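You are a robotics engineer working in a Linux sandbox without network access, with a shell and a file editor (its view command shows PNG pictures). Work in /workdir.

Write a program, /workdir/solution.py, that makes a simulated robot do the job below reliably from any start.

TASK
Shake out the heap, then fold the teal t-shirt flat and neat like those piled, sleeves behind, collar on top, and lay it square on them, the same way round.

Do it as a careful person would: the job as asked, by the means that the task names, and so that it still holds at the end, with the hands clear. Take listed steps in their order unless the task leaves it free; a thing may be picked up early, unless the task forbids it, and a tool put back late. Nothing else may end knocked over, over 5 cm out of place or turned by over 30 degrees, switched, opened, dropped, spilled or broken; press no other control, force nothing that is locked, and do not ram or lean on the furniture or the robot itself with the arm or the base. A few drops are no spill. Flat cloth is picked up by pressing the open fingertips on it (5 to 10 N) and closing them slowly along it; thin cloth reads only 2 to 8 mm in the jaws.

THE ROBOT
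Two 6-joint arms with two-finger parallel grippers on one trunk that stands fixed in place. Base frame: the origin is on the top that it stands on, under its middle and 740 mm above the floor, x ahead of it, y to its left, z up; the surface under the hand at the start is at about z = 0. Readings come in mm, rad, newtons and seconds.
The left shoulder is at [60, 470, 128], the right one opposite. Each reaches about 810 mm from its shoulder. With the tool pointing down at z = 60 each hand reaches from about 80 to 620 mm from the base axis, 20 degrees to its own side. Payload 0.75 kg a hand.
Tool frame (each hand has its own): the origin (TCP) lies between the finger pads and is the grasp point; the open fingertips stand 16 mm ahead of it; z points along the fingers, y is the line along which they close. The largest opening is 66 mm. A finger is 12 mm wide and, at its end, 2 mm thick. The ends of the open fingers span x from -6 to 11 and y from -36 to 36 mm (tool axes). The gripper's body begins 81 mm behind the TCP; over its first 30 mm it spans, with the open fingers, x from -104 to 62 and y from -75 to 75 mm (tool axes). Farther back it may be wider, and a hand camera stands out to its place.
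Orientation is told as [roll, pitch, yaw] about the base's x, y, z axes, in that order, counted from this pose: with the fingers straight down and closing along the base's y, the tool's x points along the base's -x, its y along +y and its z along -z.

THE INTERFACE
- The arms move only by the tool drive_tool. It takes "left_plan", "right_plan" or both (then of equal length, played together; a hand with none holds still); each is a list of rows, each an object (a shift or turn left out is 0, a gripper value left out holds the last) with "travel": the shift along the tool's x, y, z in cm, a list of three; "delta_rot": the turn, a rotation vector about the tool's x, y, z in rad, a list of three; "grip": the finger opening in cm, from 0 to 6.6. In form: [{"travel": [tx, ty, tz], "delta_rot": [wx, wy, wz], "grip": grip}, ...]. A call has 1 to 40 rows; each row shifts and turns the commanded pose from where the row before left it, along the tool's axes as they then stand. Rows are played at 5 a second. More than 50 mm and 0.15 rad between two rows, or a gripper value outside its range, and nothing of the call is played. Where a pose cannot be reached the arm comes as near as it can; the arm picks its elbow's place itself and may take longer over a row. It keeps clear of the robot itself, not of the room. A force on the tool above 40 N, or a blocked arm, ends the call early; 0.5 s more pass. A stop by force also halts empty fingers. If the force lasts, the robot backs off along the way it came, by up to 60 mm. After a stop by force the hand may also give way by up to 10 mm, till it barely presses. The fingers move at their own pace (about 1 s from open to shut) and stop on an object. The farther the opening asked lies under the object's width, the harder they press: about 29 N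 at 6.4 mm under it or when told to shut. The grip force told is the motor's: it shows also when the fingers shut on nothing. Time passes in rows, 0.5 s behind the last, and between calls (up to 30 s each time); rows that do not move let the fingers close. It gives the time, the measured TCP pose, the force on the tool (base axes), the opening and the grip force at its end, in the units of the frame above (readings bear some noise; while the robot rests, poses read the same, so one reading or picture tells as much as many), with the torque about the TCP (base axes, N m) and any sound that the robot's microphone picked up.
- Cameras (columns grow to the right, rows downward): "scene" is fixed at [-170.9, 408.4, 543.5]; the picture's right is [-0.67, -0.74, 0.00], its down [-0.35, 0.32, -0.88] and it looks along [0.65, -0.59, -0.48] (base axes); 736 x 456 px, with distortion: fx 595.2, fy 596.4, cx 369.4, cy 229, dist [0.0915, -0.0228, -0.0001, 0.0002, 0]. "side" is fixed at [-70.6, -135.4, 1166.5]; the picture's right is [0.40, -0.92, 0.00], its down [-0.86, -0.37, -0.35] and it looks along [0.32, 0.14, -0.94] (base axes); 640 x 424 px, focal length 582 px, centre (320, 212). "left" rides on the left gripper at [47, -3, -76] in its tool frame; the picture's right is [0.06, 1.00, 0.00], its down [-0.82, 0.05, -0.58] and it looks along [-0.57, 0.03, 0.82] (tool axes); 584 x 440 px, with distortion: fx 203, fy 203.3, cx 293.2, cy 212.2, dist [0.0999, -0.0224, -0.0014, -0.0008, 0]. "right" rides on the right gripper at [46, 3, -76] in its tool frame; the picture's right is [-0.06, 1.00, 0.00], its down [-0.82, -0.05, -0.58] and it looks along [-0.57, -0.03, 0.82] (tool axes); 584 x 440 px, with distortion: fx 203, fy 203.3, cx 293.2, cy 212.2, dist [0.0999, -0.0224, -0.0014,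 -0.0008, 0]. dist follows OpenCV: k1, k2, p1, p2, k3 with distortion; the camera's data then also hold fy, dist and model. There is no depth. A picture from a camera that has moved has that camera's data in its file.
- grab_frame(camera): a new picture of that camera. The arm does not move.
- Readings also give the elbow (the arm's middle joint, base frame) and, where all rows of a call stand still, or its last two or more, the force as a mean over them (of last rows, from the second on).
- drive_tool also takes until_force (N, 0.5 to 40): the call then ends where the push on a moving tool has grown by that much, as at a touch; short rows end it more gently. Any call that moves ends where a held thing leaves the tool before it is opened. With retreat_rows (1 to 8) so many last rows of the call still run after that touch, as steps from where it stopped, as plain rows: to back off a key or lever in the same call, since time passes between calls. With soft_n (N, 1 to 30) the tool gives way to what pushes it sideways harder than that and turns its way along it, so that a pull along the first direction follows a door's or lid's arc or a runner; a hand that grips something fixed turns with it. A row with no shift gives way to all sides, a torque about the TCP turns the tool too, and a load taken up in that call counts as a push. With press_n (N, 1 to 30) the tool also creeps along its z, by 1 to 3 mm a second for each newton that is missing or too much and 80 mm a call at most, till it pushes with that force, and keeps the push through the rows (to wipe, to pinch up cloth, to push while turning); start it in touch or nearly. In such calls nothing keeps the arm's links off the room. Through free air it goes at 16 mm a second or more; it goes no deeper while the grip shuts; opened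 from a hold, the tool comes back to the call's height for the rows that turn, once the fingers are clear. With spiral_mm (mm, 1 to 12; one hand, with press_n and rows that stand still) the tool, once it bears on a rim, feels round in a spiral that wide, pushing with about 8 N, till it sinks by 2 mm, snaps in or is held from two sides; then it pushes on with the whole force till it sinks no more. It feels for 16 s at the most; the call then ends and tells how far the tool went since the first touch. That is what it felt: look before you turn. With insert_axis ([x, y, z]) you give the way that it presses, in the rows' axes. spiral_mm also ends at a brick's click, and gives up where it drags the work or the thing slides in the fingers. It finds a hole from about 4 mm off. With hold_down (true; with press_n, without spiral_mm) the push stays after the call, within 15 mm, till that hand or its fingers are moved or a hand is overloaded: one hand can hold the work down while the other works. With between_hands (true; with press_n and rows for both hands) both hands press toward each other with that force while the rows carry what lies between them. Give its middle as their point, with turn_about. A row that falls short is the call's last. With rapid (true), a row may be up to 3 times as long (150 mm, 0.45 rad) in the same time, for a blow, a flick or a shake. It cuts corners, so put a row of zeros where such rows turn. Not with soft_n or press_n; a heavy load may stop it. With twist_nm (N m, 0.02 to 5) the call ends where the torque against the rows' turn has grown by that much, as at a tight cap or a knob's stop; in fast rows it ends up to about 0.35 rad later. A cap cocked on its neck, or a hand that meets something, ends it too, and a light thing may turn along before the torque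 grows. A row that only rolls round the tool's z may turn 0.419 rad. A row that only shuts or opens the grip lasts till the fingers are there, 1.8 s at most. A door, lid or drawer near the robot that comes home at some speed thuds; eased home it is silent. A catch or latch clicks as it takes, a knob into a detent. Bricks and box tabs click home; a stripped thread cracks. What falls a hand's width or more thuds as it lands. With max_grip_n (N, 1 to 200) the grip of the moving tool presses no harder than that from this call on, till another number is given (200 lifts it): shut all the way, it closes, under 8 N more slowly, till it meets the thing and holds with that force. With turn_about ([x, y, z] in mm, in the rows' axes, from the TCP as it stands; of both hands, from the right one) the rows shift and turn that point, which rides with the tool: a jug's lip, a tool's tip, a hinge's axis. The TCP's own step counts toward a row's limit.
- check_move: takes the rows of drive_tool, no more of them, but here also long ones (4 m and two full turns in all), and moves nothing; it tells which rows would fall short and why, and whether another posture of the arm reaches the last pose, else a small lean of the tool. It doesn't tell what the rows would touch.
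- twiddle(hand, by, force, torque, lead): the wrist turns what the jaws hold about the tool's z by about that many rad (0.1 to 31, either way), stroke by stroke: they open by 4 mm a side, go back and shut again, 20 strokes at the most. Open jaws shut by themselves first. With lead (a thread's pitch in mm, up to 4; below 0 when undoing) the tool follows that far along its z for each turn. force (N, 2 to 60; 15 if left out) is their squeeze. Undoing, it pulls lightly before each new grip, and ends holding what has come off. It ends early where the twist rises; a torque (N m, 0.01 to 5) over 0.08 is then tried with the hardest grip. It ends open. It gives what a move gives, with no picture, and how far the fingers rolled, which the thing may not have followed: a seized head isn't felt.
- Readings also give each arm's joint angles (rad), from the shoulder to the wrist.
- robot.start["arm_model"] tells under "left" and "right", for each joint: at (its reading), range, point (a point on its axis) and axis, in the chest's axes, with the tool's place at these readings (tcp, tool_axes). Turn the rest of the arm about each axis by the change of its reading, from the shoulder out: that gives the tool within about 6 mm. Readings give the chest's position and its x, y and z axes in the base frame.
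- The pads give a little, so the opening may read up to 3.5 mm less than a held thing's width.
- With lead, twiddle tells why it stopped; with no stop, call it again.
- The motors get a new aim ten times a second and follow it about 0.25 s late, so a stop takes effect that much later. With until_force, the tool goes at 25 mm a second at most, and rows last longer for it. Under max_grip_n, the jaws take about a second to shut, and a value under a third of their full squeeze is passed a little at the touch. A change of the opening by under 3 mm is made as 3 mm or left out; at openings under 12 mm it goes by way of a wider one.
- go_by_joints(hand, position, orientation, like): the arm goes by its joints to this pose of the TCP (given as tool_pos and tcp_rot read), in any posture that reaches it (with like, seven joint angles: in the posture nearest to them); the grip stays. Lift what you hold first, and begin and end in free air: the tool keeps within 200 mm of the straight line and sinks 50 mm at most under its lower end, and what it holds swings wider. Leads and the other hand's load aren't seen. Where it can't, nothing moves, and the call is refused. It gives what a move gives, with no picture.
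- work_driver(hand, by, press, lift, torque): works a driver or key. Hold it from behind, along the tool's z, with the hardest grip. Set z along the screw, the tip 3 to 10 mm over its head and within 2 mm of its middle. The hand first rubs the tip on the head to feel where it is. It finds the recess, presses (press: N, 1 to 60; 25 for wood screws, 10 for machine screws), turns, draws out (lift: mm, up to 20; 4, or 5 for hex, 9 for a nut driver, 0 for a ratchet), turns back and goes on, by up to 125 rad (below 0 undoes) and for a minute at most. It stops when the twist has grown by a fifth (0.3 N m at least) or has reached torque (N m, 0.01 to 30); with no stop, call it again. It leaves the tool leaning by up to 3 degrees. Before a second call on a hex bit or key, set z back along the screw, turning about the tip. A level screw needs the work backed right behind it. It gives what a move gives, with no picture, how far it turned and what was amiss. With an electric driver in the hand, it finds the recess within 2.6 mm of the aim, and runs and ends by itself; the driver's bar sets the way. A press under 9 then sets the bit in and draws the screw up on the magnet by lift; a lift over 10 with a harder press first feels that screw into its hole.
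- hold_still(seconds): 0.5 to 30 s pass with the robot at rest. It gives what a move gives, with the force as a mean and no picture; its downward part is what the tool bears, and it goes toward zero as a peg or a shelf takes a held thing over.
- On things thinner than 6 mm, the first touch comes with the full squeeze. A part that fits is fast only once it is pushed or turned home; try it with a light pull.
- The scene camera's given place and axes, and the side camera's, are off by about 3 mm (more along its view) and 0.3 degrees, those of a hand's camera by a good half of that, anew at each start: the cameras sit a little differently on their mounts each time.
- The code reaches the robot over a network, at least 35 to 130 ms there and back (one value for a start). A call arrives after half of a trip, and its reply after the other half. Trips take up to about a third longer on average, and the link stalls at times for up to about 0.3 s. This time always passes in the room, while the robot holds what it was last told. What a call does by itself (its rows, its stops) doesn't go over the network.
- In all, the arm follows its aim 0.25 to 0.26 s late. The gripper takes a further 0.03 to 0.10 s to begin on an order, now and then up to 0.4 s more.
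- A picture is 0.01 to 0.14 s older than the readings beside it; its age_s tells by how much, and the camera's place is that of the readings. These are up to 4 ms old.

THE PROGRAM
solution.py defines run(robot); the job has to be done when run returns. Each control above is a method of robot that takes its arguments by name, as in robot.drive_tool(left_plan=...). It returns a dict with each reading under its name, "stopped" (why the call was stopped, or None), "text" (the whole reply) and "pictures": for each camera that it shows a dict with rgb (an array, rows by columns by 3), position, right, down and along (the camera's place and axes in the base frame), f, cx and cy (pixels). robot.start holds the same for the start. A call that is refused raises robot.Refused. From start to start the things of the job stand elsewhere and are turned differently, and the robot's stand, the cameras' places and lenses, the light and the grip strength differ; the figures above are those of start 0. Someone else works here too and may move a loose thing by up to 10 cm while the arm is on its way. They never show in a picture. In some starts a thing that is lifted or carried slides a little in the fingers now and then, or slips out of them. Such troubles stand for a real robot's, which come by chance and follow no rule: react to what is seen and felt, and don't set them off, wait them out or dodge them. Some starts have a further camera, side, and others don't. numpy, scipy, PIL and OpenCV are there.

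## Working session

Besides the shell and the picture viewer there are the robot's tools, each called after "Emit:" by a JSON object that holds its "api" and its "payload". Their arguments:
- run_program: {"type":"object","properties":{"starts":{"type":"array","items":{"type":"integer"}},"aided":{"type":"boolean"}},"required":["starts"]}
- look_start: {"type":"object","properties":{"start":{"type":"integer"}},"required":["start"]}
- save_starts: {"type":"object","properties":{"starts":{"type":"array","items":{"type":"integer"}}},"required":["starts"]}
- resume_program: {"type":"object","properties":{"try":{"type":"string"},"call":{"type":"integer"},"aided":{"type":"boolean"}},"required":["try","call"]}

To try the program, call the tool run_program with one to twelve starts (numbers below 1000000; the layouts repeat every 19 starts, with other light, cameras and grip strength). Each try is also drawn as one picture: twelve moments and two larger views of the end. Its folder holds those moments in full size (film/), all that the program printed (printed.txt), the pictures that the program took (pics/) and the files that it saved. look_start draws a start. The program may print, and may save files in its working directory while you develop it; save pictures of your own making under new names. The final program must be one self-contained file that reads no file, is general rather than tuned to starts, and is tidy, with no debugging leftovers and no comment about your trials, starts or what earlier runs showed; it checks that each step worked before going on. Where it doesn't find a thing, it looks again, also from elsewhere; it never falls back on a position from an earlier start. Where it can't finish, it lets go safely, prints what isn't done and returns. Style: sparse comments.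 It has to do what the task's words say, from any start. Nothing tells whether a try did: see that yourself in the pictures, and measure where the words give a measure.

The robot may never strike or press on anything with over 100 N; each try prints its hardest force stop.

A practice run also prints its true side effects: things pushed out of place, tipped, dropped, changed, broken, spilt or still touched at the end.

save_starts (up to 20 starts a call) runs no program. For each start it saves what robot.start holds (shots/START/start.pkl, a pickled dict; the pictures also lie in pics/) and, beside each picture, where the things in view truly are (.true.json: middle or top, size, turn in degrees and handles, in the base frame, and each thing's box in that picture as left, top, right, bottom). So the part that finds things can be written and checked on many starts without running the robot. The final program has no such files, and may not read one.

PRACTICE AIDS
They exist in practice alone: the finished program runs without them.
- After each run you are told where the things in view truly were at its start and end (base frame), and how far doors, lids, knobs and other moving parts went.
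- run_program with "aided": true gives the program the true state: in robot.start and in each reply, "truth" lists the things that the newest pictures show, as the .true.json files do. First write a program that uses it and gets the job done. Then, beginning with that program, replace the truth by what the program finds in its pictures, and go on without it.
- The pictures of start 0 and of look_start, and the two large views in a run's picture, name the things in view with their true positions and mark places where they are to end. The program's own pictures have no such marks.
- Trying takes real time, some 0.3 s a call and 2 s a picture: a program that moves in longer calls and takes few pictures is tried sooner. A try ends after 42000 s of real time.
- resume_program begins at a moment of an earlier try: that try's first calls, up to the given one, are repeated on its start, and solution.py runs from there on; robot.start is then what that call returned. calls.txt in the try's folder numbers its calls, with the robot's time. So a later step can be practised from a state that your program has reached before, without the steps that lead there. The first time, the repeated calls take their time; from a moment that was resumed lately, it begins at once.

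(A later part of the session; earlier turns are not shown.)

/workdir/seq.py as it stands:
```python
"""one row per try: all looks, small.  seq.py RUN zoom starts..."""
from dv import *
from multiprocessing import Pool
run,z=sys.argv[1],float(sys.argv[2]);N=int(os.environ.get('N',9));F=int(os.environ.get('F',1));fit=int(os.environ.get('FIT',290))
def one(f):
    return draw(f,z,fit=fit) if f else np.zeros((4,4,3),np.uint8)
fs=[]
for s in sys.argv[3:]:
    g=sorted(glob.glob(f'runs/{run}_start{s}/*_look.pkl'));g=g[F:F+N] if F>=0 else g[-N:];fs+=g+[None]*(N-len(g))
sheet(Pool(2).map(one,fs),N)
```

```bash
cd /workdir; for s in 77 79 82 83 86; do echo "== $s"; grep -E "^pile|NO SIDE|^> (spread|lay_flat|pull_out|turn_over|lay_from|fold_sides|fold_half|stack|take_off|tuck)|SETBACK|PRINT|BYJOINTS|^< faults" runs/036_start$s/log.txt | cut -c1-110 | sed -E 's/\[\{left.*//' | tr '\n' ';' | cut -c1-2200; echo; done; N=12 F=0 FIT=310 python seq.py 036 0.5 77 79 82 83 86 81
```

```text
== 77
NO SIDE CAMERA;pile Pile([521.9 133.4],-46.1,222x187x35,fl [550.8 103.4]) station Frame([ 63.8 -12.6],-29.3) (array([-0.9,  0;> spread call 33 [];> lay_flat call 59 ;> lay_flat call 84 ;> fold_sides call 106 [Frame([53.5  0.7],-31.7)];> tuck call 141 [Frame([58.4  8.8],-31.8), 1];  SETBACK carry_over an arm would touch the robot;PRINT an arm would touch the robot;  SETBACK carry_over an arm would touch the robot;PRINT an arm would touch the robot;  SETBACK carry_over an arm would touch the robot;PRINT an arm would touch the robot;> spread call 181 [];> spread call 203 [];> lay_flat call 226 ;> spread call 242 [];> lay_flat call 265 ;> spread call 280 [];> lay_flat call 302 ;> lay_flat call 325 ;PRINT Not done: the shirt does not lie neatly folded on the pile.;

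== 79
pile Pile([426.   83.6],-71.3,227x192x34,fl [440.8  43.5]) station Frame([ 88.6 -22.8],-44.0) (array([ 0.2, -0;> spread call 37 [];> lay_flat call 62 ;> lay_flat call 82 ;> fold_sides call 98 [Frame([75.1 -9.5],-40.2)];> tuck call 134 [Frame([82.8 -0.4],-42.1), 1];> tuck call 178 [Frame([77.7 -5.9],-40.9), -1];> fold_half call 178 [Frame([77.7 -5.9],-40.9), 214.73];  SETBACK strip_frame the sides are not folded evenly;PRINT the sides are not folded evenly;> spread call 183 [];> spread call 206 [];> lay_flat call 230 ;> lay_flat call 252 ;> spread call 271 [];> lay_flat call 295 ;> lay_flat call 312 ;> spread call 330 [];PRINT Not done: the shirt does not lie neatly folded on the pile.;

== 82
pile Pile([314.1 140.5],-63.0,222x187x37,fl [331.7 101.6]) station Frame([ 41.2 -50.1],-32.8) (array([ 0.7,  0;> spread call 37 [];> lay_flat call 62 ;> fold_sides call 82 [Frame([ 30.2 -53.1],-31.3)];  SETBACK carry_over out of reach, approached as far as the arm can: row 1 (row 1: the arm would meet the robo;PRINT out of reach, approached as far as the arm can: row 1 (row 1: the arm would meet the robot's body;> tuck call 124 [Frame([ 36.7 -42.3],-33.6), 1];  SETBACK pinch out of reach, approached as far as the arm can: row 2 (row 2: the arm would meet the robot's b;PRINT out of reach, approached as far as the arm can: row 2 (row 2: the arm would meet the robot's body;> tuck call 183 [Frame([ 30.4 -50.9],-31.5), -1];> fold_half call 183 [Frame([ 30.4 -50.9],-31.5), 210.03];> stack call 204 [Frame([ 168.4 -119.4],-32.7), True];< faults [True, [it hangs over the pile's edge]];PRINT The shirt on the pile is not neat: it hangs over the pile's edge;> take_off call 238 [];> lay_from call 245 [left];> spread call 252 [];> lay_flat call 283 ;> lay_flat call 302 ;> lay_flat call 321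 ;> spread call 339 [];> lay_flat call 364 ;> lay_flat call 383 ;> spread call 401 [];> spread call 425 [];PRINT Not done: the shirt does not lie neatly folded on the pile.;

== 83
pile Pile([491.5 276.6],-49.1,221x192x36,fl [517.8 245. ]) station Frame([62.7  0.1],-9.0) (array([ 0.5, -0.1,;> spread call 37 [];> lay_flat call 61 ;> fold_sides call 79 [Frame([54.3 -0.6],-6.9)];> tuck call 120 [Frame([55.4  8.8],-8.5), 1];> tuck call 160 [Frame([53.1 -6.2],-5.7), -1];> fold_half call 160 [Frame([53.1 -6.2],-5.7), 221.50];> stack call 174 [Frame([252.4 -26.8],-7.8), False];  SETBACK packet_frame the folded shirt is not square or not of the pile's size;PRINT the folded shirt is not square or not of the pile's size;> spread call 183 [];> spread call 205 [];> lay_flat call 231 ;> spread call 251 [];> lay_flat call 276 ;> turn_over call 294 ;> lay_flat call 314 ;> fold_sides call 331 [Frame([55.3 -3.7],-13.4)];> tuck call 378 [Frame([58.1  8.4],-15.0), 1];> tuck call 413 [Frame([57.3  6.3],-16.7), -1];> fold_half call 413 [Frame([57.3  6.3],-16.7), 221.50];> stack call 429 [Frame([240.8 -47.1],-17.3), False];< faults [True, [it hangs over the pile's edge]];PRINT The shirt on the pile is not neat: it hangs over the pile's edge;> take_off call 474 [];> lay_from call 481 [left];> spread call 488 [];  SETBACK pinch a hand has no cloth;PRINT a hand has no cloth;> spread call 519 [];  SETBACK pinch a hand has no cloth;PRINT a hand has no cloth;PRINT Not done: the shirt does not lie neatly folded on the pile.;

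== 86
NO SIDE CAMERA;pile Pile([354.6 341.6],7.2,222x190x34,fl [396.8 346.8]) station Frame([ 82.4 -20.3],-2.7) (array([-1.1,  0.3,;> spread call 33 [];> lay_flat call 61 ;> lay_flat call 79 ;> fold_sides call 97 [Frame([ 85.7 -28.1],-0.8)];> tuck call 128 [Frame([ 85.7 -19.5],-1.9), 1];> tuck call 152 [Frame([ 85.  -25.8],-2.3), -1];> fold_half call 152 [Frame([ 85.  -25.8],-2.3), 222.24];> stack call 164 [Frame([277.3 -36.2],-3.5), False];  SETBACK find_pile the cloth is not where it should be;PRINT the cloth is not where it should be;> stack call 168 [Frame([277.3 -36.2],-3.5), False];  SETBACK find_pile the cloth is not where it should be;PRINT the cloth is not where it should be;> stack call 172 [Frame([277.3 -36.2],-3.5), False];  SETBACK find_pile the cloth is not where it should be;PRINT the cloth is not where it should be;> spread call 179 [];> spread call 197 [];  SETBACK pinch the shirt has been moved;PRINT the shirt has been moved;> spread call 206 [];> spread call 228 [];> lay_flat call 261 ;> lay_flat call 277 ;> turn_over call 296 ;> lay_flat call 316 ;> lay_flat call 334 ;PRINT Not done: the shirt does not lie neatly folded on the pile.;
```

View /workdir/v/a.png

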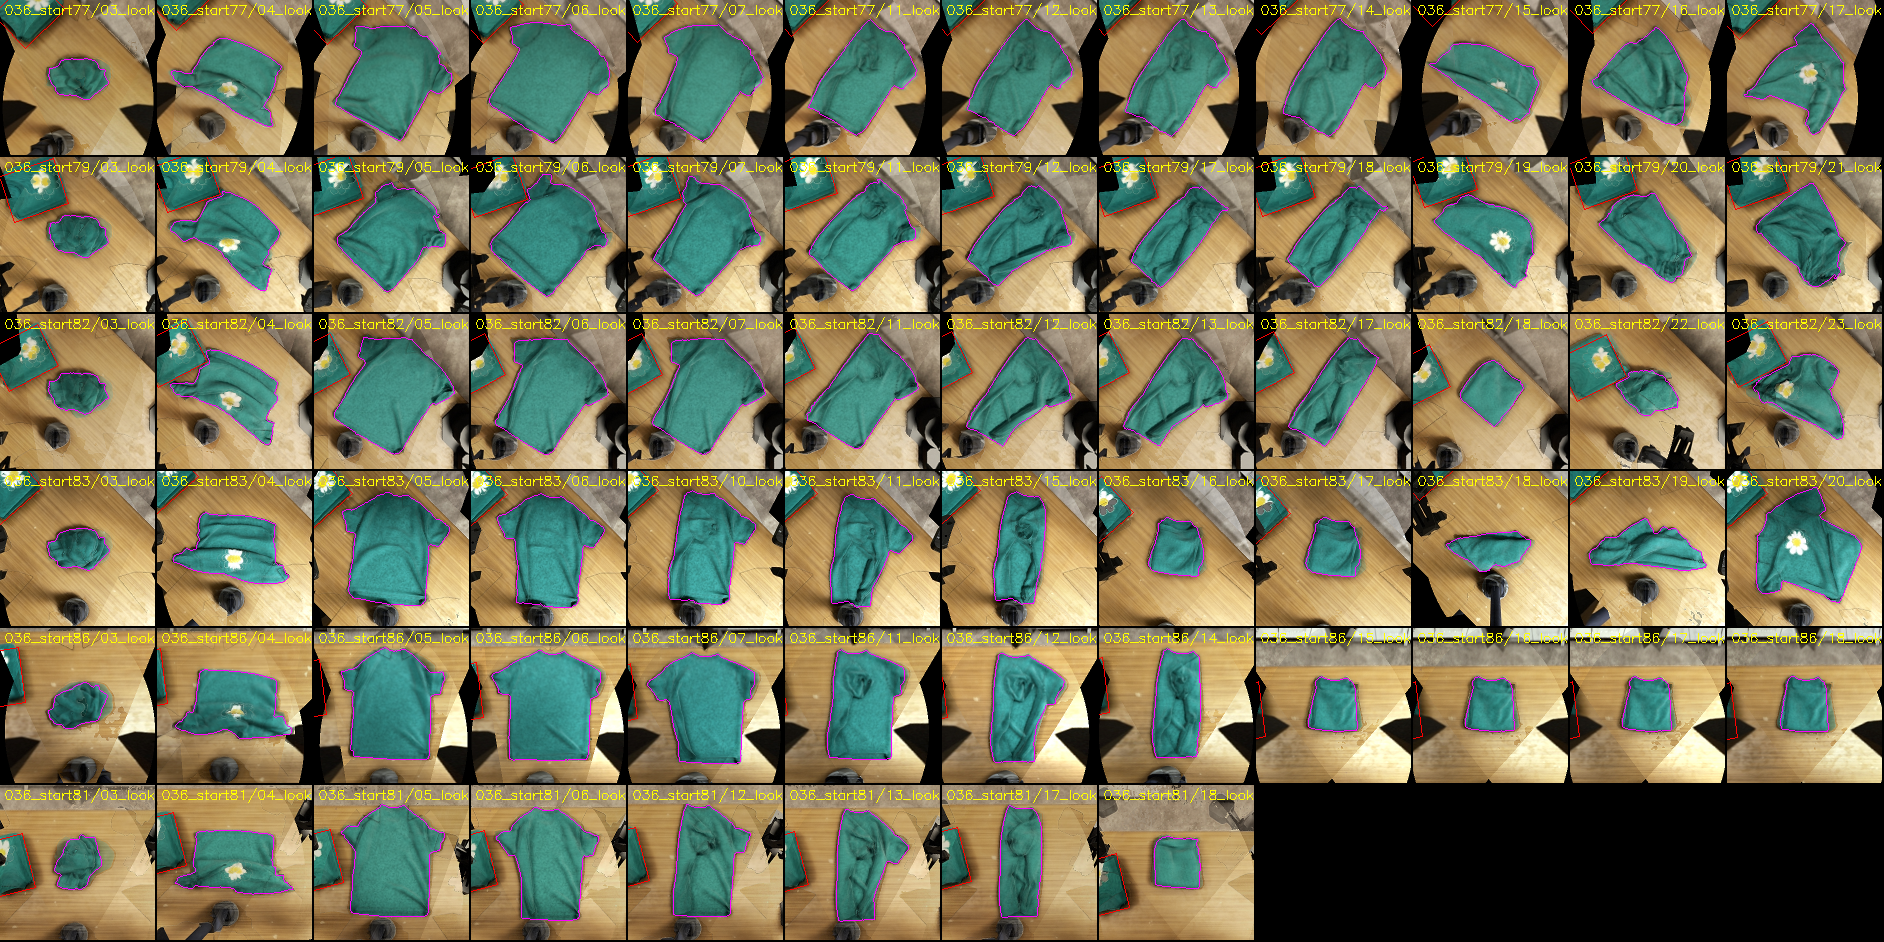

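```bash
cd /workdir && wc -l src/*.py && cat src/job.py
```

```text
   118 src/dbg.py
    11 src/e10.py
    13 src/e11.py
    15 src/e12.py
    19 src/e13.py
    17 src/e14.py
    20 src/e2.py
    15 src/e20.py
    68 src/e21.py
    22 src/e22.py
    16 src/e3.py
    18 src/e4.py
    39 src/e5.py
     6 src/e6.py
    10 src/e7.py
    11 src/e8.py
    11 src/e9.py
   893 src/job.py
   380 src/motion.py
   202 src/shapes.py
   325 src/vision.py
  2229 total


LEANS = grid((-0.9, 0.9), (-0.9, 0.9), (13, 13))
LOOKOUTS = [(450, 200), (450, -250), (-100, 280), (-100, -280), (350, 520), (350, -520)]
FOLD_GRIP = 58.0
ROUNDS = 30
STACKINGS = 4


class Grasp:
    """A wish to pinch the cloth at place, closing along a direction; spin is how the hand is to turn afterwards."""

    def __init__(self, place, closing, lean=UPRIGHT, opening=45.0, spin=0.0, leeway=0.6, force=9.0):
        self.place, self.closing, self.lean = place, closing, lean
        self.opening, self.spin, self.leeway, self.force = opening, spin, leeway, force


class Job:
    def __init__(self, robot):
        self.mover = Mover(robot)
        self.go = self.mover.go
        self.arms = self.left, self.right = self.mover.arms
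        self.eyes = Eyes(self.mover)
        self.pile = self.sight = self.station = None
        self.twist, self.released = {}, []
        self.lays = self.spreads = self.refolds = self.stackings = 0

    # Looking

    def survey(self):
        views = self.eyes.calibrate()
        views += self.find_pile(views)
        self.table = depth_inside(table_top(views))
        self.sight = Sight(views, 4.0, self.pile)
        self.plan_station()

    def arm_for(self, *points):
        """The arm that reaches all these points most easily."""
        return min(self.arms, key=lambda arm: max(self.effort(arm, point) for point in points))

    def effort(self, arm, point):
        """Grows from zero where a point on the table is far, behind the mast or close to the arm's base."""
        distance = arm.distance(point)
        past_mast = abs(perp(heading(arm.azimuth(point))) @ arm.shoulder[:2])
        behind = max(95 - past_mast, 0) * (distance > arm.distance((0, 0)) - 10)
        return 0.05 * abs(distance - 400) + max(distance - 590, 0) + 4 * behind + 4 * max(185 - distance, 0)

    def find_pile(self, views, known=None):
        """Find the pile where it is known or among the flowers in views, else look round. Returns the further views."""
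        taken = []
        for spot in [None] + LOOKOUTS:
            if spot:
                views = self.eyes.look(spot, [self.arm_for(spot)])
                taken += views
            guesses = [] if known is None or spot else [known]
            for guess in (place for view in views for place in flowers(view, 42.0)):
                if all(norm(guess - other) > 70 for other in guesses):
                    guesses.append(guess)
            for guess in sorted(guesses, key=lambda guess: fit_pile(views, at(guess, 42.0))[1])[:2]:
                close = self.view_closely(guess)
                taken += close
                flower = locate_flower(close, at(guess, 42.0))
                if flower is not None:
                    pile, cost = fit_pile(close, flower)
                    if cost < 22 and 190 < pile.length < 260 and 150 < pile.width < 215:
                        self.pile = pile
                        return taken
        raise Setback("the pile is not found")

    def view_closely(self, centre):
        arm = self.arm_for(centre)
        other = self.right if arm is self.left else self.left
        if norm(other.tip[:2] - centre) < 400:
            self.rest([other])
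        return [view for back, swing in ((130, 0.3), (20, -0.25))
                for view in self.eyes.look(centre, [arm], 290.0, back, swing)]

    def pile_moved(self, sight):
        plain = morph(self.pile.footprint(), cv2.MORPH_ERODE, 14) & ~near(self.pile.flower, 75)
        return area(sight.wood & plain) > 400

    def observe(self, centre=None, height=3.0):
        """Look at the shirt until all of its outline has been seen."""
        if centre is None:
            centre = self.sight.points.mean(0) if len(self.sight.points) else self.station.place((200, 0))
        views = []
        for back, swing in ((200, 0.0), (260, 0.4), (170, -0.3)):
            views += self.eyes.look(centre, back=back, swing=swing)
            self.sight = Sight(views, height, self.pile)
            if self.pile_moved(self.sight):
                self.find_pile(views)
                self.plan_station()
                self.sight = Sight(views, height, self.pile)
            if len(self.sight.points):
                centre = self.sight.points.mean(0)
                rim = (self.sight.depth < -6) & (self.sight.depth > -16) & (self.table > 0) & self.open_top()
                if area(morph(rim & ~self.sight.seen, cv2.MORPH_OPEN, 2)) < 150:
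                    break
        if not len(self.sight.points):
            raise Unseen("the shirt is not seen on the table")
        return self.sight

    def open_top(self):
        """The map without the pile and the robot's feet."""
        taken = self.pile.footprint() | near((0, 0), 54)
        for arm in self.arms:
            x, y = arm.shoulder[:2]
            taken |= near((x, y), 105) | (abs(MAP_X - x + 140) < 110) & (abs(MAP_Y - y) < 55)
        return ~taken

    def plan_station(self):
        """Choose where the shirt is to be spread: clear of all things, and within reach for every fold."""
        room = np.minimum(depth_inside(self.open_top()), depth_inside(~self.pile.footprint()) - 8)
        body = np.r_[SHIRT_OUTLINE, grid((50, 370), (-110, 110), (7, 5)), grid((-12, 20), (-172, 172), (2, 2))]

        def frame(x):
            return Frame(x[:2], x[2] / 300)

        def lying(x):
            points = frame(x).place(body)
            edge, top, free = sample(self.table, points), body[:, 0] > 365, sample(room, points).min()
            overhang, mast = max(10 - edge[top].min(), 0), np.linalg.norm(points, axis=1).min()
            return (3 * max(6 - free, 0) + 0.2 * max(30 - free, 0) + max(20 - edge[~top].min(), 0)
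                    + 0.3 * overhang + 0.7 * max(overhang - 55, 0) + 4 * max(62 - mast, 0))

        def cost(x):
            return lying(x) + self.awkwardness(frame(x))

        guesses = [(x, y, 300 * angle) for angle in np.arange(-0.9, 0.91, 0.15)
                   for x, y in sorted(grid((20, 160), (-150, 150), (8, 13)), key=lambda p: lying((*p, 300 * angle)))[:16]]
        first = np.array(min(guesses, key=cost))
        best = minimize(cost, first, method="Nelder-Mead",
                        options=dict(initial_simplex=first + 15 * np.eye(4, 3), maxfev=120, xatol=1, fatol=0.2))
        self.station = frame(best.x)

    def awkwardness(self, frame):
        """How hard it is for the arms to lay and fold a shirt that lies in frame."""
        cost = 0.0
        for (s, half, z), inward, forward, toe in (((-6, 160, 20), 0.42, 0.42, 0.7), ((4, 66, 3), 0.5, 0, 0)):
            poses = {}
            for arm in self.arms:
                tip = at(frame.place((s, half * arm.side)), z)
                lean = forward * frame.along - arm.side * inward * frame.across
                poses[arm] = tip, arm.axes_for(tip, frame.angle - arm.side * (np.pi / 2 + toe), lean)
                cost += 0.3 * max(arm.distance(tip) - 540, 0) + 0.3 * max(240 - arm.distance(tip), 0)
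            cost += 2 * max(18 - self.mover.clearance(poses), 0)
        for arm in self.arms:
            cost += 0.4 * max(arm.distance(frame.place((424, 143 * arm.side))) - arm.reach(460) + 10, 0)
            cost += 0.1 * max(arm.distance(frame.place((360, 70 * arm.side))) - 600, 0)
            sleeve = frame.place([(330, 230 * arm.side), (330, -40 * arm.side)])
            cost += 0.1 * min(max(self.effort(a, point) for point in sleeve) for a in self.arms)
        return cost

    # Handling

    def raise_hand(self, arm):
        """Take a hand up from the table: straight, or else by the way that leaves it the most room."""
        if arm.tip[2] > 135:
            return
        ways = sorted((at(heading(angle), 0.2) for angle in np.arange(8) * np.pi / 4),
                      key=lambda way: -self.mover.clearance({arm: (arm.tip + 50 * way, arm.pose()[1])}))
        for shift in [np.zeros(3)] + [70 * way for way in ways[:3]]:
            try:
                return self.go({arm: [dict(tip=arm.tip + shift), dict(tip=at(arm.tip + shift, 140))]})
            except Setback:
                continue
        raise Setback("a hand cannot be raised")

    def rest(self, arms):
        for arm in arms:
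            self.raise_hand(arm)
        self.mover.travel({arm: dict(tip=arm.home, yaw=0.0, lean=UPRIGHT) for arm in arms})

    def floor_at(self, place):
        inside = abs(self.pile.coords(place)) < (self.pile.length / 2 + 10, self.pile.width / 2 + 10)
        return self.pile.height if inside.all() else 0.0

    def room_for(self, arm, tip, axes, opening, others):
        """The least gap from a hand at that pose to the robot, the table and the pile."""
        body = arm.balls(tip, axes)[1:]
        fingers = np.c_[tip + np.outer((1, -1), axes[:, 1]) * opening / 2, (2, 2)]
        return min(self.mover.clearance({arm: (tip, axes), **others}), gap(fingers, arm.fixed),
                   arm.mast_gap(tip, axes, opening), (body[1:, 2] - body[1:, 3]).min(),
                   self.pile.gap(body if tip[2] > 20 else np.r_[body, fingers]) - 3)

    def unease(self, arm, tip, yaw, lean):
        """Above zero where a pose strains the arm or brings it close to the robot, the table or the pile."""
        axes = arm.axes_for(tip, yaw, lean)
        body, wrist = arm.balls(tip, axes), arm.elbow_and_wrist(tip, axes)[1]
        room = min(gap(body, arm.fixed), (body[2:, 2] - body[2:, 3]).min(), self.pile.gap(body[2:]))
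        return (max(14 - room, 0) + 100 * max(arm.strain(tip, axes), 0) + 0.3 * max(120 - arm.distance(wrist), 0)
                + 60 * max(abs(arm.azimuth(wrist)) - 2.75, 0))

    def eased(self, paths):
        """The paths with each hand leaning as near to what is asked as its arm easily can."""
        result = {}
        for arm, path in paths.items():
            state, last, result[arm] = dict(tip=arm.tip, yaw=arm.yaw, lean=arm.lean), UPRIGHT, []
            for step in path:
                state.update({key: step[key] for key in state if key in step})
                costs = np.linalg.norm(LEANS, axis=1) + 0.7 * np.linalg.norm(LEANS - last, axis=1)
                least = np.inf
                for k in np.argsort(costs):
                    if costs[k] >= least:
                        break
                    cost = costs[k] + 0.1 * self.unease(arm, state["tip"], state["yaw"], state["lean"] + LEANS[k])
                    if cost < least:
                        least, last = cost, LEANS[k]
                result[arm].append(dict(step, lean=state["lean"] + last))
        return result

    def carry(self, paths, **options):
        """Move the hands that hold cloth, and check that they still do."""
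        self.go(self.eased(paths), **options)
        self.check_hold(paths)

    def plan_grasps(self, grasps):
        """For each grasp the yaw and lean that keep the hand clear and its fingertips level; and the cost of all."""
        poses, plans, total = {}, {}, 0.0
        for arm, grasp in grasps.items():
            tip, middle = at(grasp.place, self.floor_at(grasp.place)), arm.azimuth(grasp.place) - grasp.spin / 2
            options = []
            for swerve, tilt in grid((-grasp.leeway, grasp.leeway), (-0.5, 0.5), (7, 5)):
                for offset in wrap(bearing(grasp.closing) + swerve - middle + np.array([np.pi, -np.pi]) / 2):
                    if abs(offset) + abs(grasp.spin) / 2 > 2.8:
                        continue
                    yaw = middle + offset
                    lean = grasp.lean + tilt * heading(yaw)
                    axes = arm.axes_for(tip, yaw, lean)
                    room = self.room_for(arm, tip, axes, grasp.opening, poses)
                    cost = (25 * abs(swerve) + 30 * abs(tilt) + 6 * abs(offset) + 100 * abs(axes[2, 1])
                            + 3 * max(14 - room, 0) + 200 * (room < 2) + 500 * max(arm.strain(tip, axes), 0))
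                    options.append((cost, dict(yaw=yaw, lean=lean, grip=grasp.opening), axes))
            if not options:
                return None, np.inf
            cost, plans[arm], axes = min(options, key=lambda option: option[0])
            poses[arm], total = (tip, axes), total + cost
        return plans, total

    def pinch(self, grasps):
        """Press the open fingers on the cloth and shut them, a little farther in if they stay empty."""
        plans, cost = self.plan_grasps(grasps)
        if cost > 200:
            raise Setback("no room for a hand")
        goals = {arm: dict(tip=arm.home, yaw=0.0, lean=UPRIGHT) for arm in self.arms}
        goals.update({arm: dict(plans[arm], tip=at(grasp.place, self.floor_at(grasp.place) + 135))
                      for arm, grasp in grasps.items()})
        self.mover.travel(goals)
        bared = Sight(self.eyes.glance(list(grasps)), 4.0).wood & (self.sight.depth > 14)
        if area(bared) > 3500 or any(area(bared & near(grasp.place, 60)) > 700 for grasp in grasps.values()):
            raise Setback("the shirt has been moved")
        for attempt in range(3):
            empty = [arm for arm in grasps if not arm.holds()]
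            if not empty:
                return
            if attempt:
                self.go({arm: [dict(plans[arm], tip=at(arm.tip, self.floor_at(arm.tip[:2]) + 60))] for arm in empty})
            self.press_and_shut({arm: self.sight.inward(grasps[arm].place, 7 * attempt) for arm in empty},
                                grasps[empty[0]].force + 2 * attempt)
        self.check_hold(grasps)

    def press_and_shut(self, spots, force):
        self.go({arm: [dict(tip=at(spot, self.floor_at(spot) + 40), speed=170)] for arm, spot in spots.items()})
        self.mover.settle(spots, (-5, 9))
        touch, sink, give = {}, {}, {}
        for arm, spot in spots.items():
            if norm(arm.true_tip()[:2] - spot) > 30:
                raise Setback("a hand does not get to its place")
            axes = arm.axes_for(at(spot, 0), arm.yaw, arm.lean)
            sink[arm] = arm.grip / 2 * abs(axes[2, 1])
            # The arm gives way the more, the farther it reaches.
            give[arm] = np.clip(3 * (arm.distance(spot) / 400)**2, 1.3, 6)
            touch[arm] = at(spot, self.floor_at(spot) + 6 - 2 * give[arm] + 6 * abs(axes[2, 0]) + sink[arm])
        self.go({arm: [dict(tip=touch[arm], speed=80)] for arm in spots})
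        for _ in range(8):
            light = [arm for arm in spots if arm.force[2] < force]
            if not light:
                break
            self.go({arm: [dict(tip=arm.tip - [0, 0, give[arm] * (0.6 if arm.force[2] > force - 2 else 1)])] for arm in light})
< truncated lines 303-630 >
...n range(90, 300, 40)]) - self.pile.width
        if (np.ptp(coords[:, 0]) < 370 or np.ptp(coords[:, 1]) > self.pile.width + self.limit(35)
                or widths.max() > self.limit(8) or widths.min() < -self.limit(36)):
            raise Spoilt("the sides are not folded evenly")
        return Frame(strip.place((borders(coords[:, ::-1], -70, 70)[0], 0)), strip.angle)

    def end_grasp(self, strip, arm):
        """A grasp on the strip's hem end, moved to its corner where the mast is in the way."""
        coords = strip.coords(self.sight.points)
        edge = borders(coords, 15, 50)[int(arm.side > 0)]
        options = []
        for inset, up, slant, opening in ((24, 4, 0, 45), (18, 6, 0.3, 40), (13, 8, 0.55, 40), (8, 10, 0.8, 40),
                                          (7, 13, 1.2, 36), (3, 22, 1.2, 32), (3, 32, 1.2, 32)):
            v, closing = edge - inset * arm.side, heading(strip.angle - arm.side * slant)
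            spot = strip.place((borders(coords[:, ::-1], v - 9, v + 9)[0] + up, v))
            grasp = Grasp(spot, closing, -0.5 * arm.side * perp(closing), opening, leeway=0.2)
            options.append((max(self.plan_grasps({arm: grasp})[1], 50) + up, grasp))
        return min(options, key=lambda option: option[0])[1]

    def fold_half(self, frame, length):
        """Fold the hem up to the collar; returns the frame of the packet that this should give."""
        strip = self.strip_frame(frame)
        grasps = {arm: self.end_grasp(strip, arm) for arm in self.arms}
        grips = [strip.coords(grasps[arm].place)[1] for arm in self.arms]
        half = min((grips[0] - grips[1]) / 2, 76)
        offset = np.mean(grips) - borders(strip.coords(self.sight.points), 15, 50).mean()
        self.take_pair(grasps)

        def beside(points, forward=0.0):
            return self.abreast(Frame(strip.place((0, offset)), strip.angle), half, points, 0.5, forward)

        collar = SHIRT_LENGTH - 10
        while collar > 310 and (sample(self.table, strip.place((collar, 0))) < 15 or
                                any(arm.distance(strip.place((collar - 48, half * arm.side))) > 675 for arm in self.arms)):
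            collar -= 5
        # Lifting the hem steeply draws the collar in, to where it lies on the table and within reach.
        lift = 158 + 1.15 * (378 - collar)
        top = collar - 245
        self.carry(beside([(25, 60), (45, lift), ((45 + top) / 2, max(lift, 145)), (top, 170)]), speed=150)
        coords = strip.coords(Sight(self.eyes.glance(self.arms), 4.0, self.pile).points)
        coords = coords[(abs(coords[:, 1]) < 130) & (coords[:, 0] > collar - 140)]
        if len(coords) > 500 and abs(coords[:, 0].max() - collar) < 65:
            collar = np.mean([extreme(coords[coords[:, 1] * side > 20], (1, 0))[0] + 2 for side in (1, -1)])
            strip = Frame(strip.place((0, np.clip(borders(coords, collar - 85, collar - 35).mean(), -20, 20))), strip.angle)
        end = collar - 2 * length + 392
        self.carry(chain(beside([(end - 115, 155), (end - 50, 100)], -0.15), beside([(end - 12, 50), (end, 28)], -0.3)),
                   speed=170)
        self.release({arm: strip.along for arm in self.arms})
        return Frame(strip.place((collar - length, 0)), strip.angle)

    def packet_frame(self, guess):
        """Check the packet that lies at about guess. Its frame starts at the middle of its fold and points to the collar."""
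        coords = guess.coords(self.observe(guess.place((110, 0)), 12.0).points)
        fold = borders(coords[:, ::-1], -50, 50)[0]
        low, high = (guess.place((fold + s, borders(coords, fold + s - 25, fold + s + 25).mean())) for s in (40, 150))
        angle = guess.angle + wrap(bearing(high - low) - guess.angle) / 2
        packet = Frame(low - 40 * heading(angle), angle)
        size = np.ptp(packet.coords(self.sight.points), axis=0)
        if (abs(size - (self.pile.length - 3, self.pile.width + 3)).max() > self.limit(19)
                or area(self.sight.cloth) < 0.8 * size.prod() or self.face_up()):
            raise Spoilt("the folded shirt is not square or not of the pile's size")
        return packet

    # Stacking

    def aim(self):
        """Where the packet is to lie: square on the pile, but clear of the arms' bases."""
        shift = np.zeros(2)
        for arm in self.arms:
            nearest = min(map(arm.distance, self.pile.corners()))
            shift += unit(self.pile.origin - arm.shoulder[:2]) * np.clip(120 - nearest, 0, 10)
        return Frame(self.pile.place((self.pile.length / 2, 0)) + shift, self.pile.angle)

    def flipping(self, packet):
        """Paths on which both hands take the packet by its fold to hang before the pile, and then lay it on."""
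        aim, top = self.aim(), self.pile.height
        aim = Frame(aim.origin, packet.angle + wrap(aim.angle - packet.angle))
        lift = self.abreast(packet, FOLD_GRIP, [(15, 75), (35, 140), (60, 200), (80, 260), (80, top + 255)])
        swing = self.swing_to(Frame(packet.place((80, 0)), packet.angle), FOLD_GRIP,
                              Frame(aim.place((-239, 0)), aim.angle), FOLD_GRIP, (top + 255, top + 255))
        lower = chain(self.abreast(aim, FOLD_GRIP, [(-239, top + 203), (-209, top + 190), (-152, top + 154)]),
                      self.abreast(aim, FOLD_GRIP, [(-94, top + 99)], 0.5, -0.15),
                      self.abreast(aim, FOLD_GRIP, [(-47, top + 44), (-21, top + 18)], 0.5, -0.3))
        return chain(lift, swing), lower

    def both_can_stack(self, packet):
        self.twist = {arm: -arm.side * np.pi / 2 for arm in self.arms}
        paths = self.eased(chain(*self.flipping(packet)))
        return abs(wrap(self.pile.angle - packet.angle)) < 1.6 and self.mover.allows(paths) and all(
            self.unease(arm, step["tip"], step["yaw"], step["lean"]) < 6 and norm(step["tip"][:2]) > 110
            and arm.distance(step["tip"]) < arm.reach(step["tip"][2]) + 5 for arm, path in paths.items() for step in path)

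    def check_pile(self, arms):
        if self.pile_moved(Sight(self.eyes.glance(arms), 4.0)):
            raise Spoilt("the pile has been moved")

    def stack_with_both(self, packet):
        """Lift the packet by both ends of its fold and lay it face up on the pile."""
        self.take_pair({arm: Grasp(packet.place((10, FOLD_GRIP * arm.side)), packet.along, -0.5 * arm.side * packet.across,
                                   48.0, wrap(self.pile.angle - packet.angle), 0.2, 12.0) for arm in self.arms})
        bring, lower = self.flipping(packet)
        self.carry(chain(bring, {arm: [dict(rows=3)] for arm in self.arms}), speed=150)
        self.check_pile(self.arms)
        self.carry(lower, speed=120)
        self.release({arm: self.pile.along for arm in self.arms})

    def stack_with_one(self, packet):
        """Lift the packet by the middle of its fold and lay it face up on the pile."""
        aim, spot = self.aim(), packet.place((23, 0))
        path = [dict(tip=at(aim.place((s, 0)), self.pile.height + z), lean=-lean * aim.along)
                for s, z, lean in ((-266, 260, 0), (-266, 185, 0), (-221, 175, 0), (-161, 140, 0.1), (-106, 90, 0.3),
                                   (-61, 40, 0.6), (-36, 16, 0.6))]
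        arm = self.arm_for(spot, path[-1]["tip"], aim.place((-180, 0)))
        drift = arm.azimuth(path[-1]["tip"]) - arm.azimuth(spot)
        spin = wrap(aim.angle - packet.angle - drift)
        # A deep pinch raises a ridge that keeps the hanging packet flat.
        self.pinch({arm: Grasp(spot, packet.along, opening=OPEN, spin=spin, leeway=0.0)})
        self.carry({arm: [dict(tip=at(packet.place((s, 0)), z)) for s, z in ((30, 75), (55, 130), (85, 180), (130, 290))]},
                   speed=150)
        self.carry({arm: arm.route(path[0]["tip"], yaw=arm.yaw + drift + spin, lean=UPRIGHT) + [dict(rows=3)]}, speed=150)
        self.check_pile([arm])
        self.carry({arm: path[1:]}, speed=120)
        self.release({arm: aim.along}, 30)

    def smooth(self, spots):
        """At each spot along the pile's middle, set the fingertips down and part them to flatten the cloth."""
        arm = self.arm_for(*(self.pile.place((s, 0)) for s in spots))
        for s in spots:
            place = self.pile.place((s, 0))
            plans, cost = self.plan_grasps({arm: Grasp(place, self.pile.across, opening=12.0, leeway=0.15)})
            if cost > 200:
                continue
            self.mover.travel({arm: dict(plans[arm], tip=at(place, 140))})
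            self.go({arm: [dict(tip=at(place, self.pile.height + 8), speed=90)]})
            for _ in range(6):
                if arm.force[2] > 6:
                    break
                self.go({arm: [dict(tip=arm.tip - [0, 0, 3])]})
            self.go({arm: [dict(grip=OPEN, rows=7), dict(tip=at(place, 140))]})

    def stack(self, guess, both):
        packet = self.packet_frame(guess)
        self.find_pile(self.sight.views, self.pile.flower)
        if both and self.both_can_stack(packet):
            self.stack_with_both(packet)
        else:
            self.stack_with_one(packet)
            attempt(lambda: self.smooth((-20, -65, -80)))
        self.stackings += 1

    def faults(self):
        """Look at the shirt on the pile. Returns whether one lies there, and what is amiss with it."""
        pile = self.pile
        views = self.view_closely(pile.origin) + self.eyes.look(pile.origin, [self.arm_for(pile.origin)], 250.0, 40.0, 0.3)
        self.sight = Sight(views, pile.height + 2)
        flower = locate_flower(views, at(pile.flower, pile.height + 28))
        if flower is None:
            return True, ["its front does not show"]
        if flower[2] < pile.height + 10:
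            return False, ["it is not on the pile"]
        beyond = abs(pile.coords(MAP_XY[self.sight.cloth & near(pile.origin, 260)])) - (pile.length / 2, pile.width / 2)
        shift = pile.coords(flower[:2]) - pile.coords(pile.flower)
        checks = {"it hangs over the pile's edge": beyond.max(initial=0) > 25,
                  "it lies off the pile's middle": (abs(shift) > (26, 20)).any(),
                  "its front is pleated": flower_area(views, flower) < 0.86 * pile.flower_area}
        return True, [fault for fault, found in checks.items() if found]

    def take_off(self):
        """Take the shirt off the pile by a corner of its fold, and lay it on the table."""
        corners = self.pile.place([(self.pile.length / 2 - 35, side * 45) for side in (1, -1)])
        arm, spot = min(((arm, spot) for arm in self.arms for spot in corners), key=lambda option: self.effort(*option))
        self.pinch({arm: Grasp(spot, self.pile.along, leeway=1.5)})
        self.carry({arm: [dict(tip=at(spot, 330))]})
        self.lay_from(arm)

    # The whole job

    def recover(self):
        """After a setback, put down what is still held and get the hands up."""
        holding = [arm for arm in self.arms if arm.holds() and arm.tip[2] > 120]
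        try:
            if len(holding) == 1:
                self.let_go([arm for arm in self.arms if arm not in holding])
                self.rest([arm for arm in self.arms if arm not in holding])
                self.lay_from(holding[0])
            elif holding:
                bar = Frame((self.left.tip + self.right.tip)[:2] / 2, bearing(perp(self.right.tip - self.left.tip)))
                half, height = norm(self.left.tip - self.right.tip) / 2, self.left.tip[2]
                goal = Frame(self.station.place((180, 0)), self.station.angle)
                self.carry(chain(self.swing_to(bar, half, goal, half, (height, height)), self.abreast(goal, half, [(-80, 80)])))
        except Setback as setback:
            print(setback)
        self.let_go(self.arms)

    def let_go(self, arms):
        self.go({arm: [dict(grip=max(arm.grip, 40), rows=3)] for arm in arms})
        for arm in arms:
            self.raise_hand(arm)

    def insist(self, step, look=lambda: None):
        """Do a step; after a setback, let go, look again and do it anew."""
        for tries_left in (2, 1, 0):
            try:
                return step()
            except Setback as setback:
                if isinstance(setback, Spoilt) or not tries_left:
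                    raise
                print(setback)
                self.recover()
                look()

    def face_up(self):
        return area(self.sight.white & self.sight.cloth) > 1000

    def fold_and_stack(self, frame):
        frame = self.fold_sides(frame)
        both = self.both_can_stack(Frame(frame.place((190, 0)), frame.angle))
        packet = self.insist(lambda: self.fold_half(frame, self.pile.length - 12 * both),
                             lambda: self.observe(frame.place((220, 0)), 5.0))
        self.insist(lambda: self.stack(packet, both))

    def review(self):
        """True if the shirt is to stay on the pile as it lies; else it is taken off."""
        there, faults = self.insist(self.faults)
        if not there:
            self.sight = Sight([view for spot in LOOKOUTS for view in self.eyes.look(spot, [self.arm_for(spot)])], 4.0, self.pile)
            return False
        if faults:
            print("The shirt on the pile is not neat:", "; ".join(faults))
            if self.stackings < STACKINGS:
                self.take_off()
                return False
        return True

    def advance(self):
        """Look at the shirt and do what comes next. True once it is to stay on the pile."""
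        try:
            self.observe()
        except Unseen:
            return self.review()
        frame, hem = self.shirt_frame(), self.find_hem()
        if frame and not self.face_up() and (self.sleeves_out(frame) or self.lays > 1 or not hem):
            self.lays = self.spreads = 0
            try:
                self.fold_and_stack(frame)
            except Setback:
                self.refolds += 1
                raise
            return self.review()
        self.lays += 1
        if hem and self.face_up() and area(self.sight.cloth) > 100000 and self.station.coords(hem[self.left].place)[0] < 120:
            self.lays = 1
            self.turn_over(hem)
        elif hem and self.lays < 5:
            self.lay_flat(hem)
        else:
            self.lays = 0
            self.spread()
            self.spreads += 1
        return False


def chain(*paths):
    return {arm: [step for path in paths for step in path[arm]] for arm in paths[0]}


def run(robot):
    job = Job(robot)
    for _ in range(ROUNDS):
        try:
            if job.station is None:
                job.survey()
            if job.advance():
                break
        except (Setback, ValueError, IndexError) as setback:
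            print(setback)
            attempt(job.recover)
    else:
        print("Not done: the shirt does not lie neatly folded on the pile.")
    attempt(lambda: job.rest(job.arms))


def attempt(step):
    try:
        step()
    except Setback as setback:
        print(setback)
```

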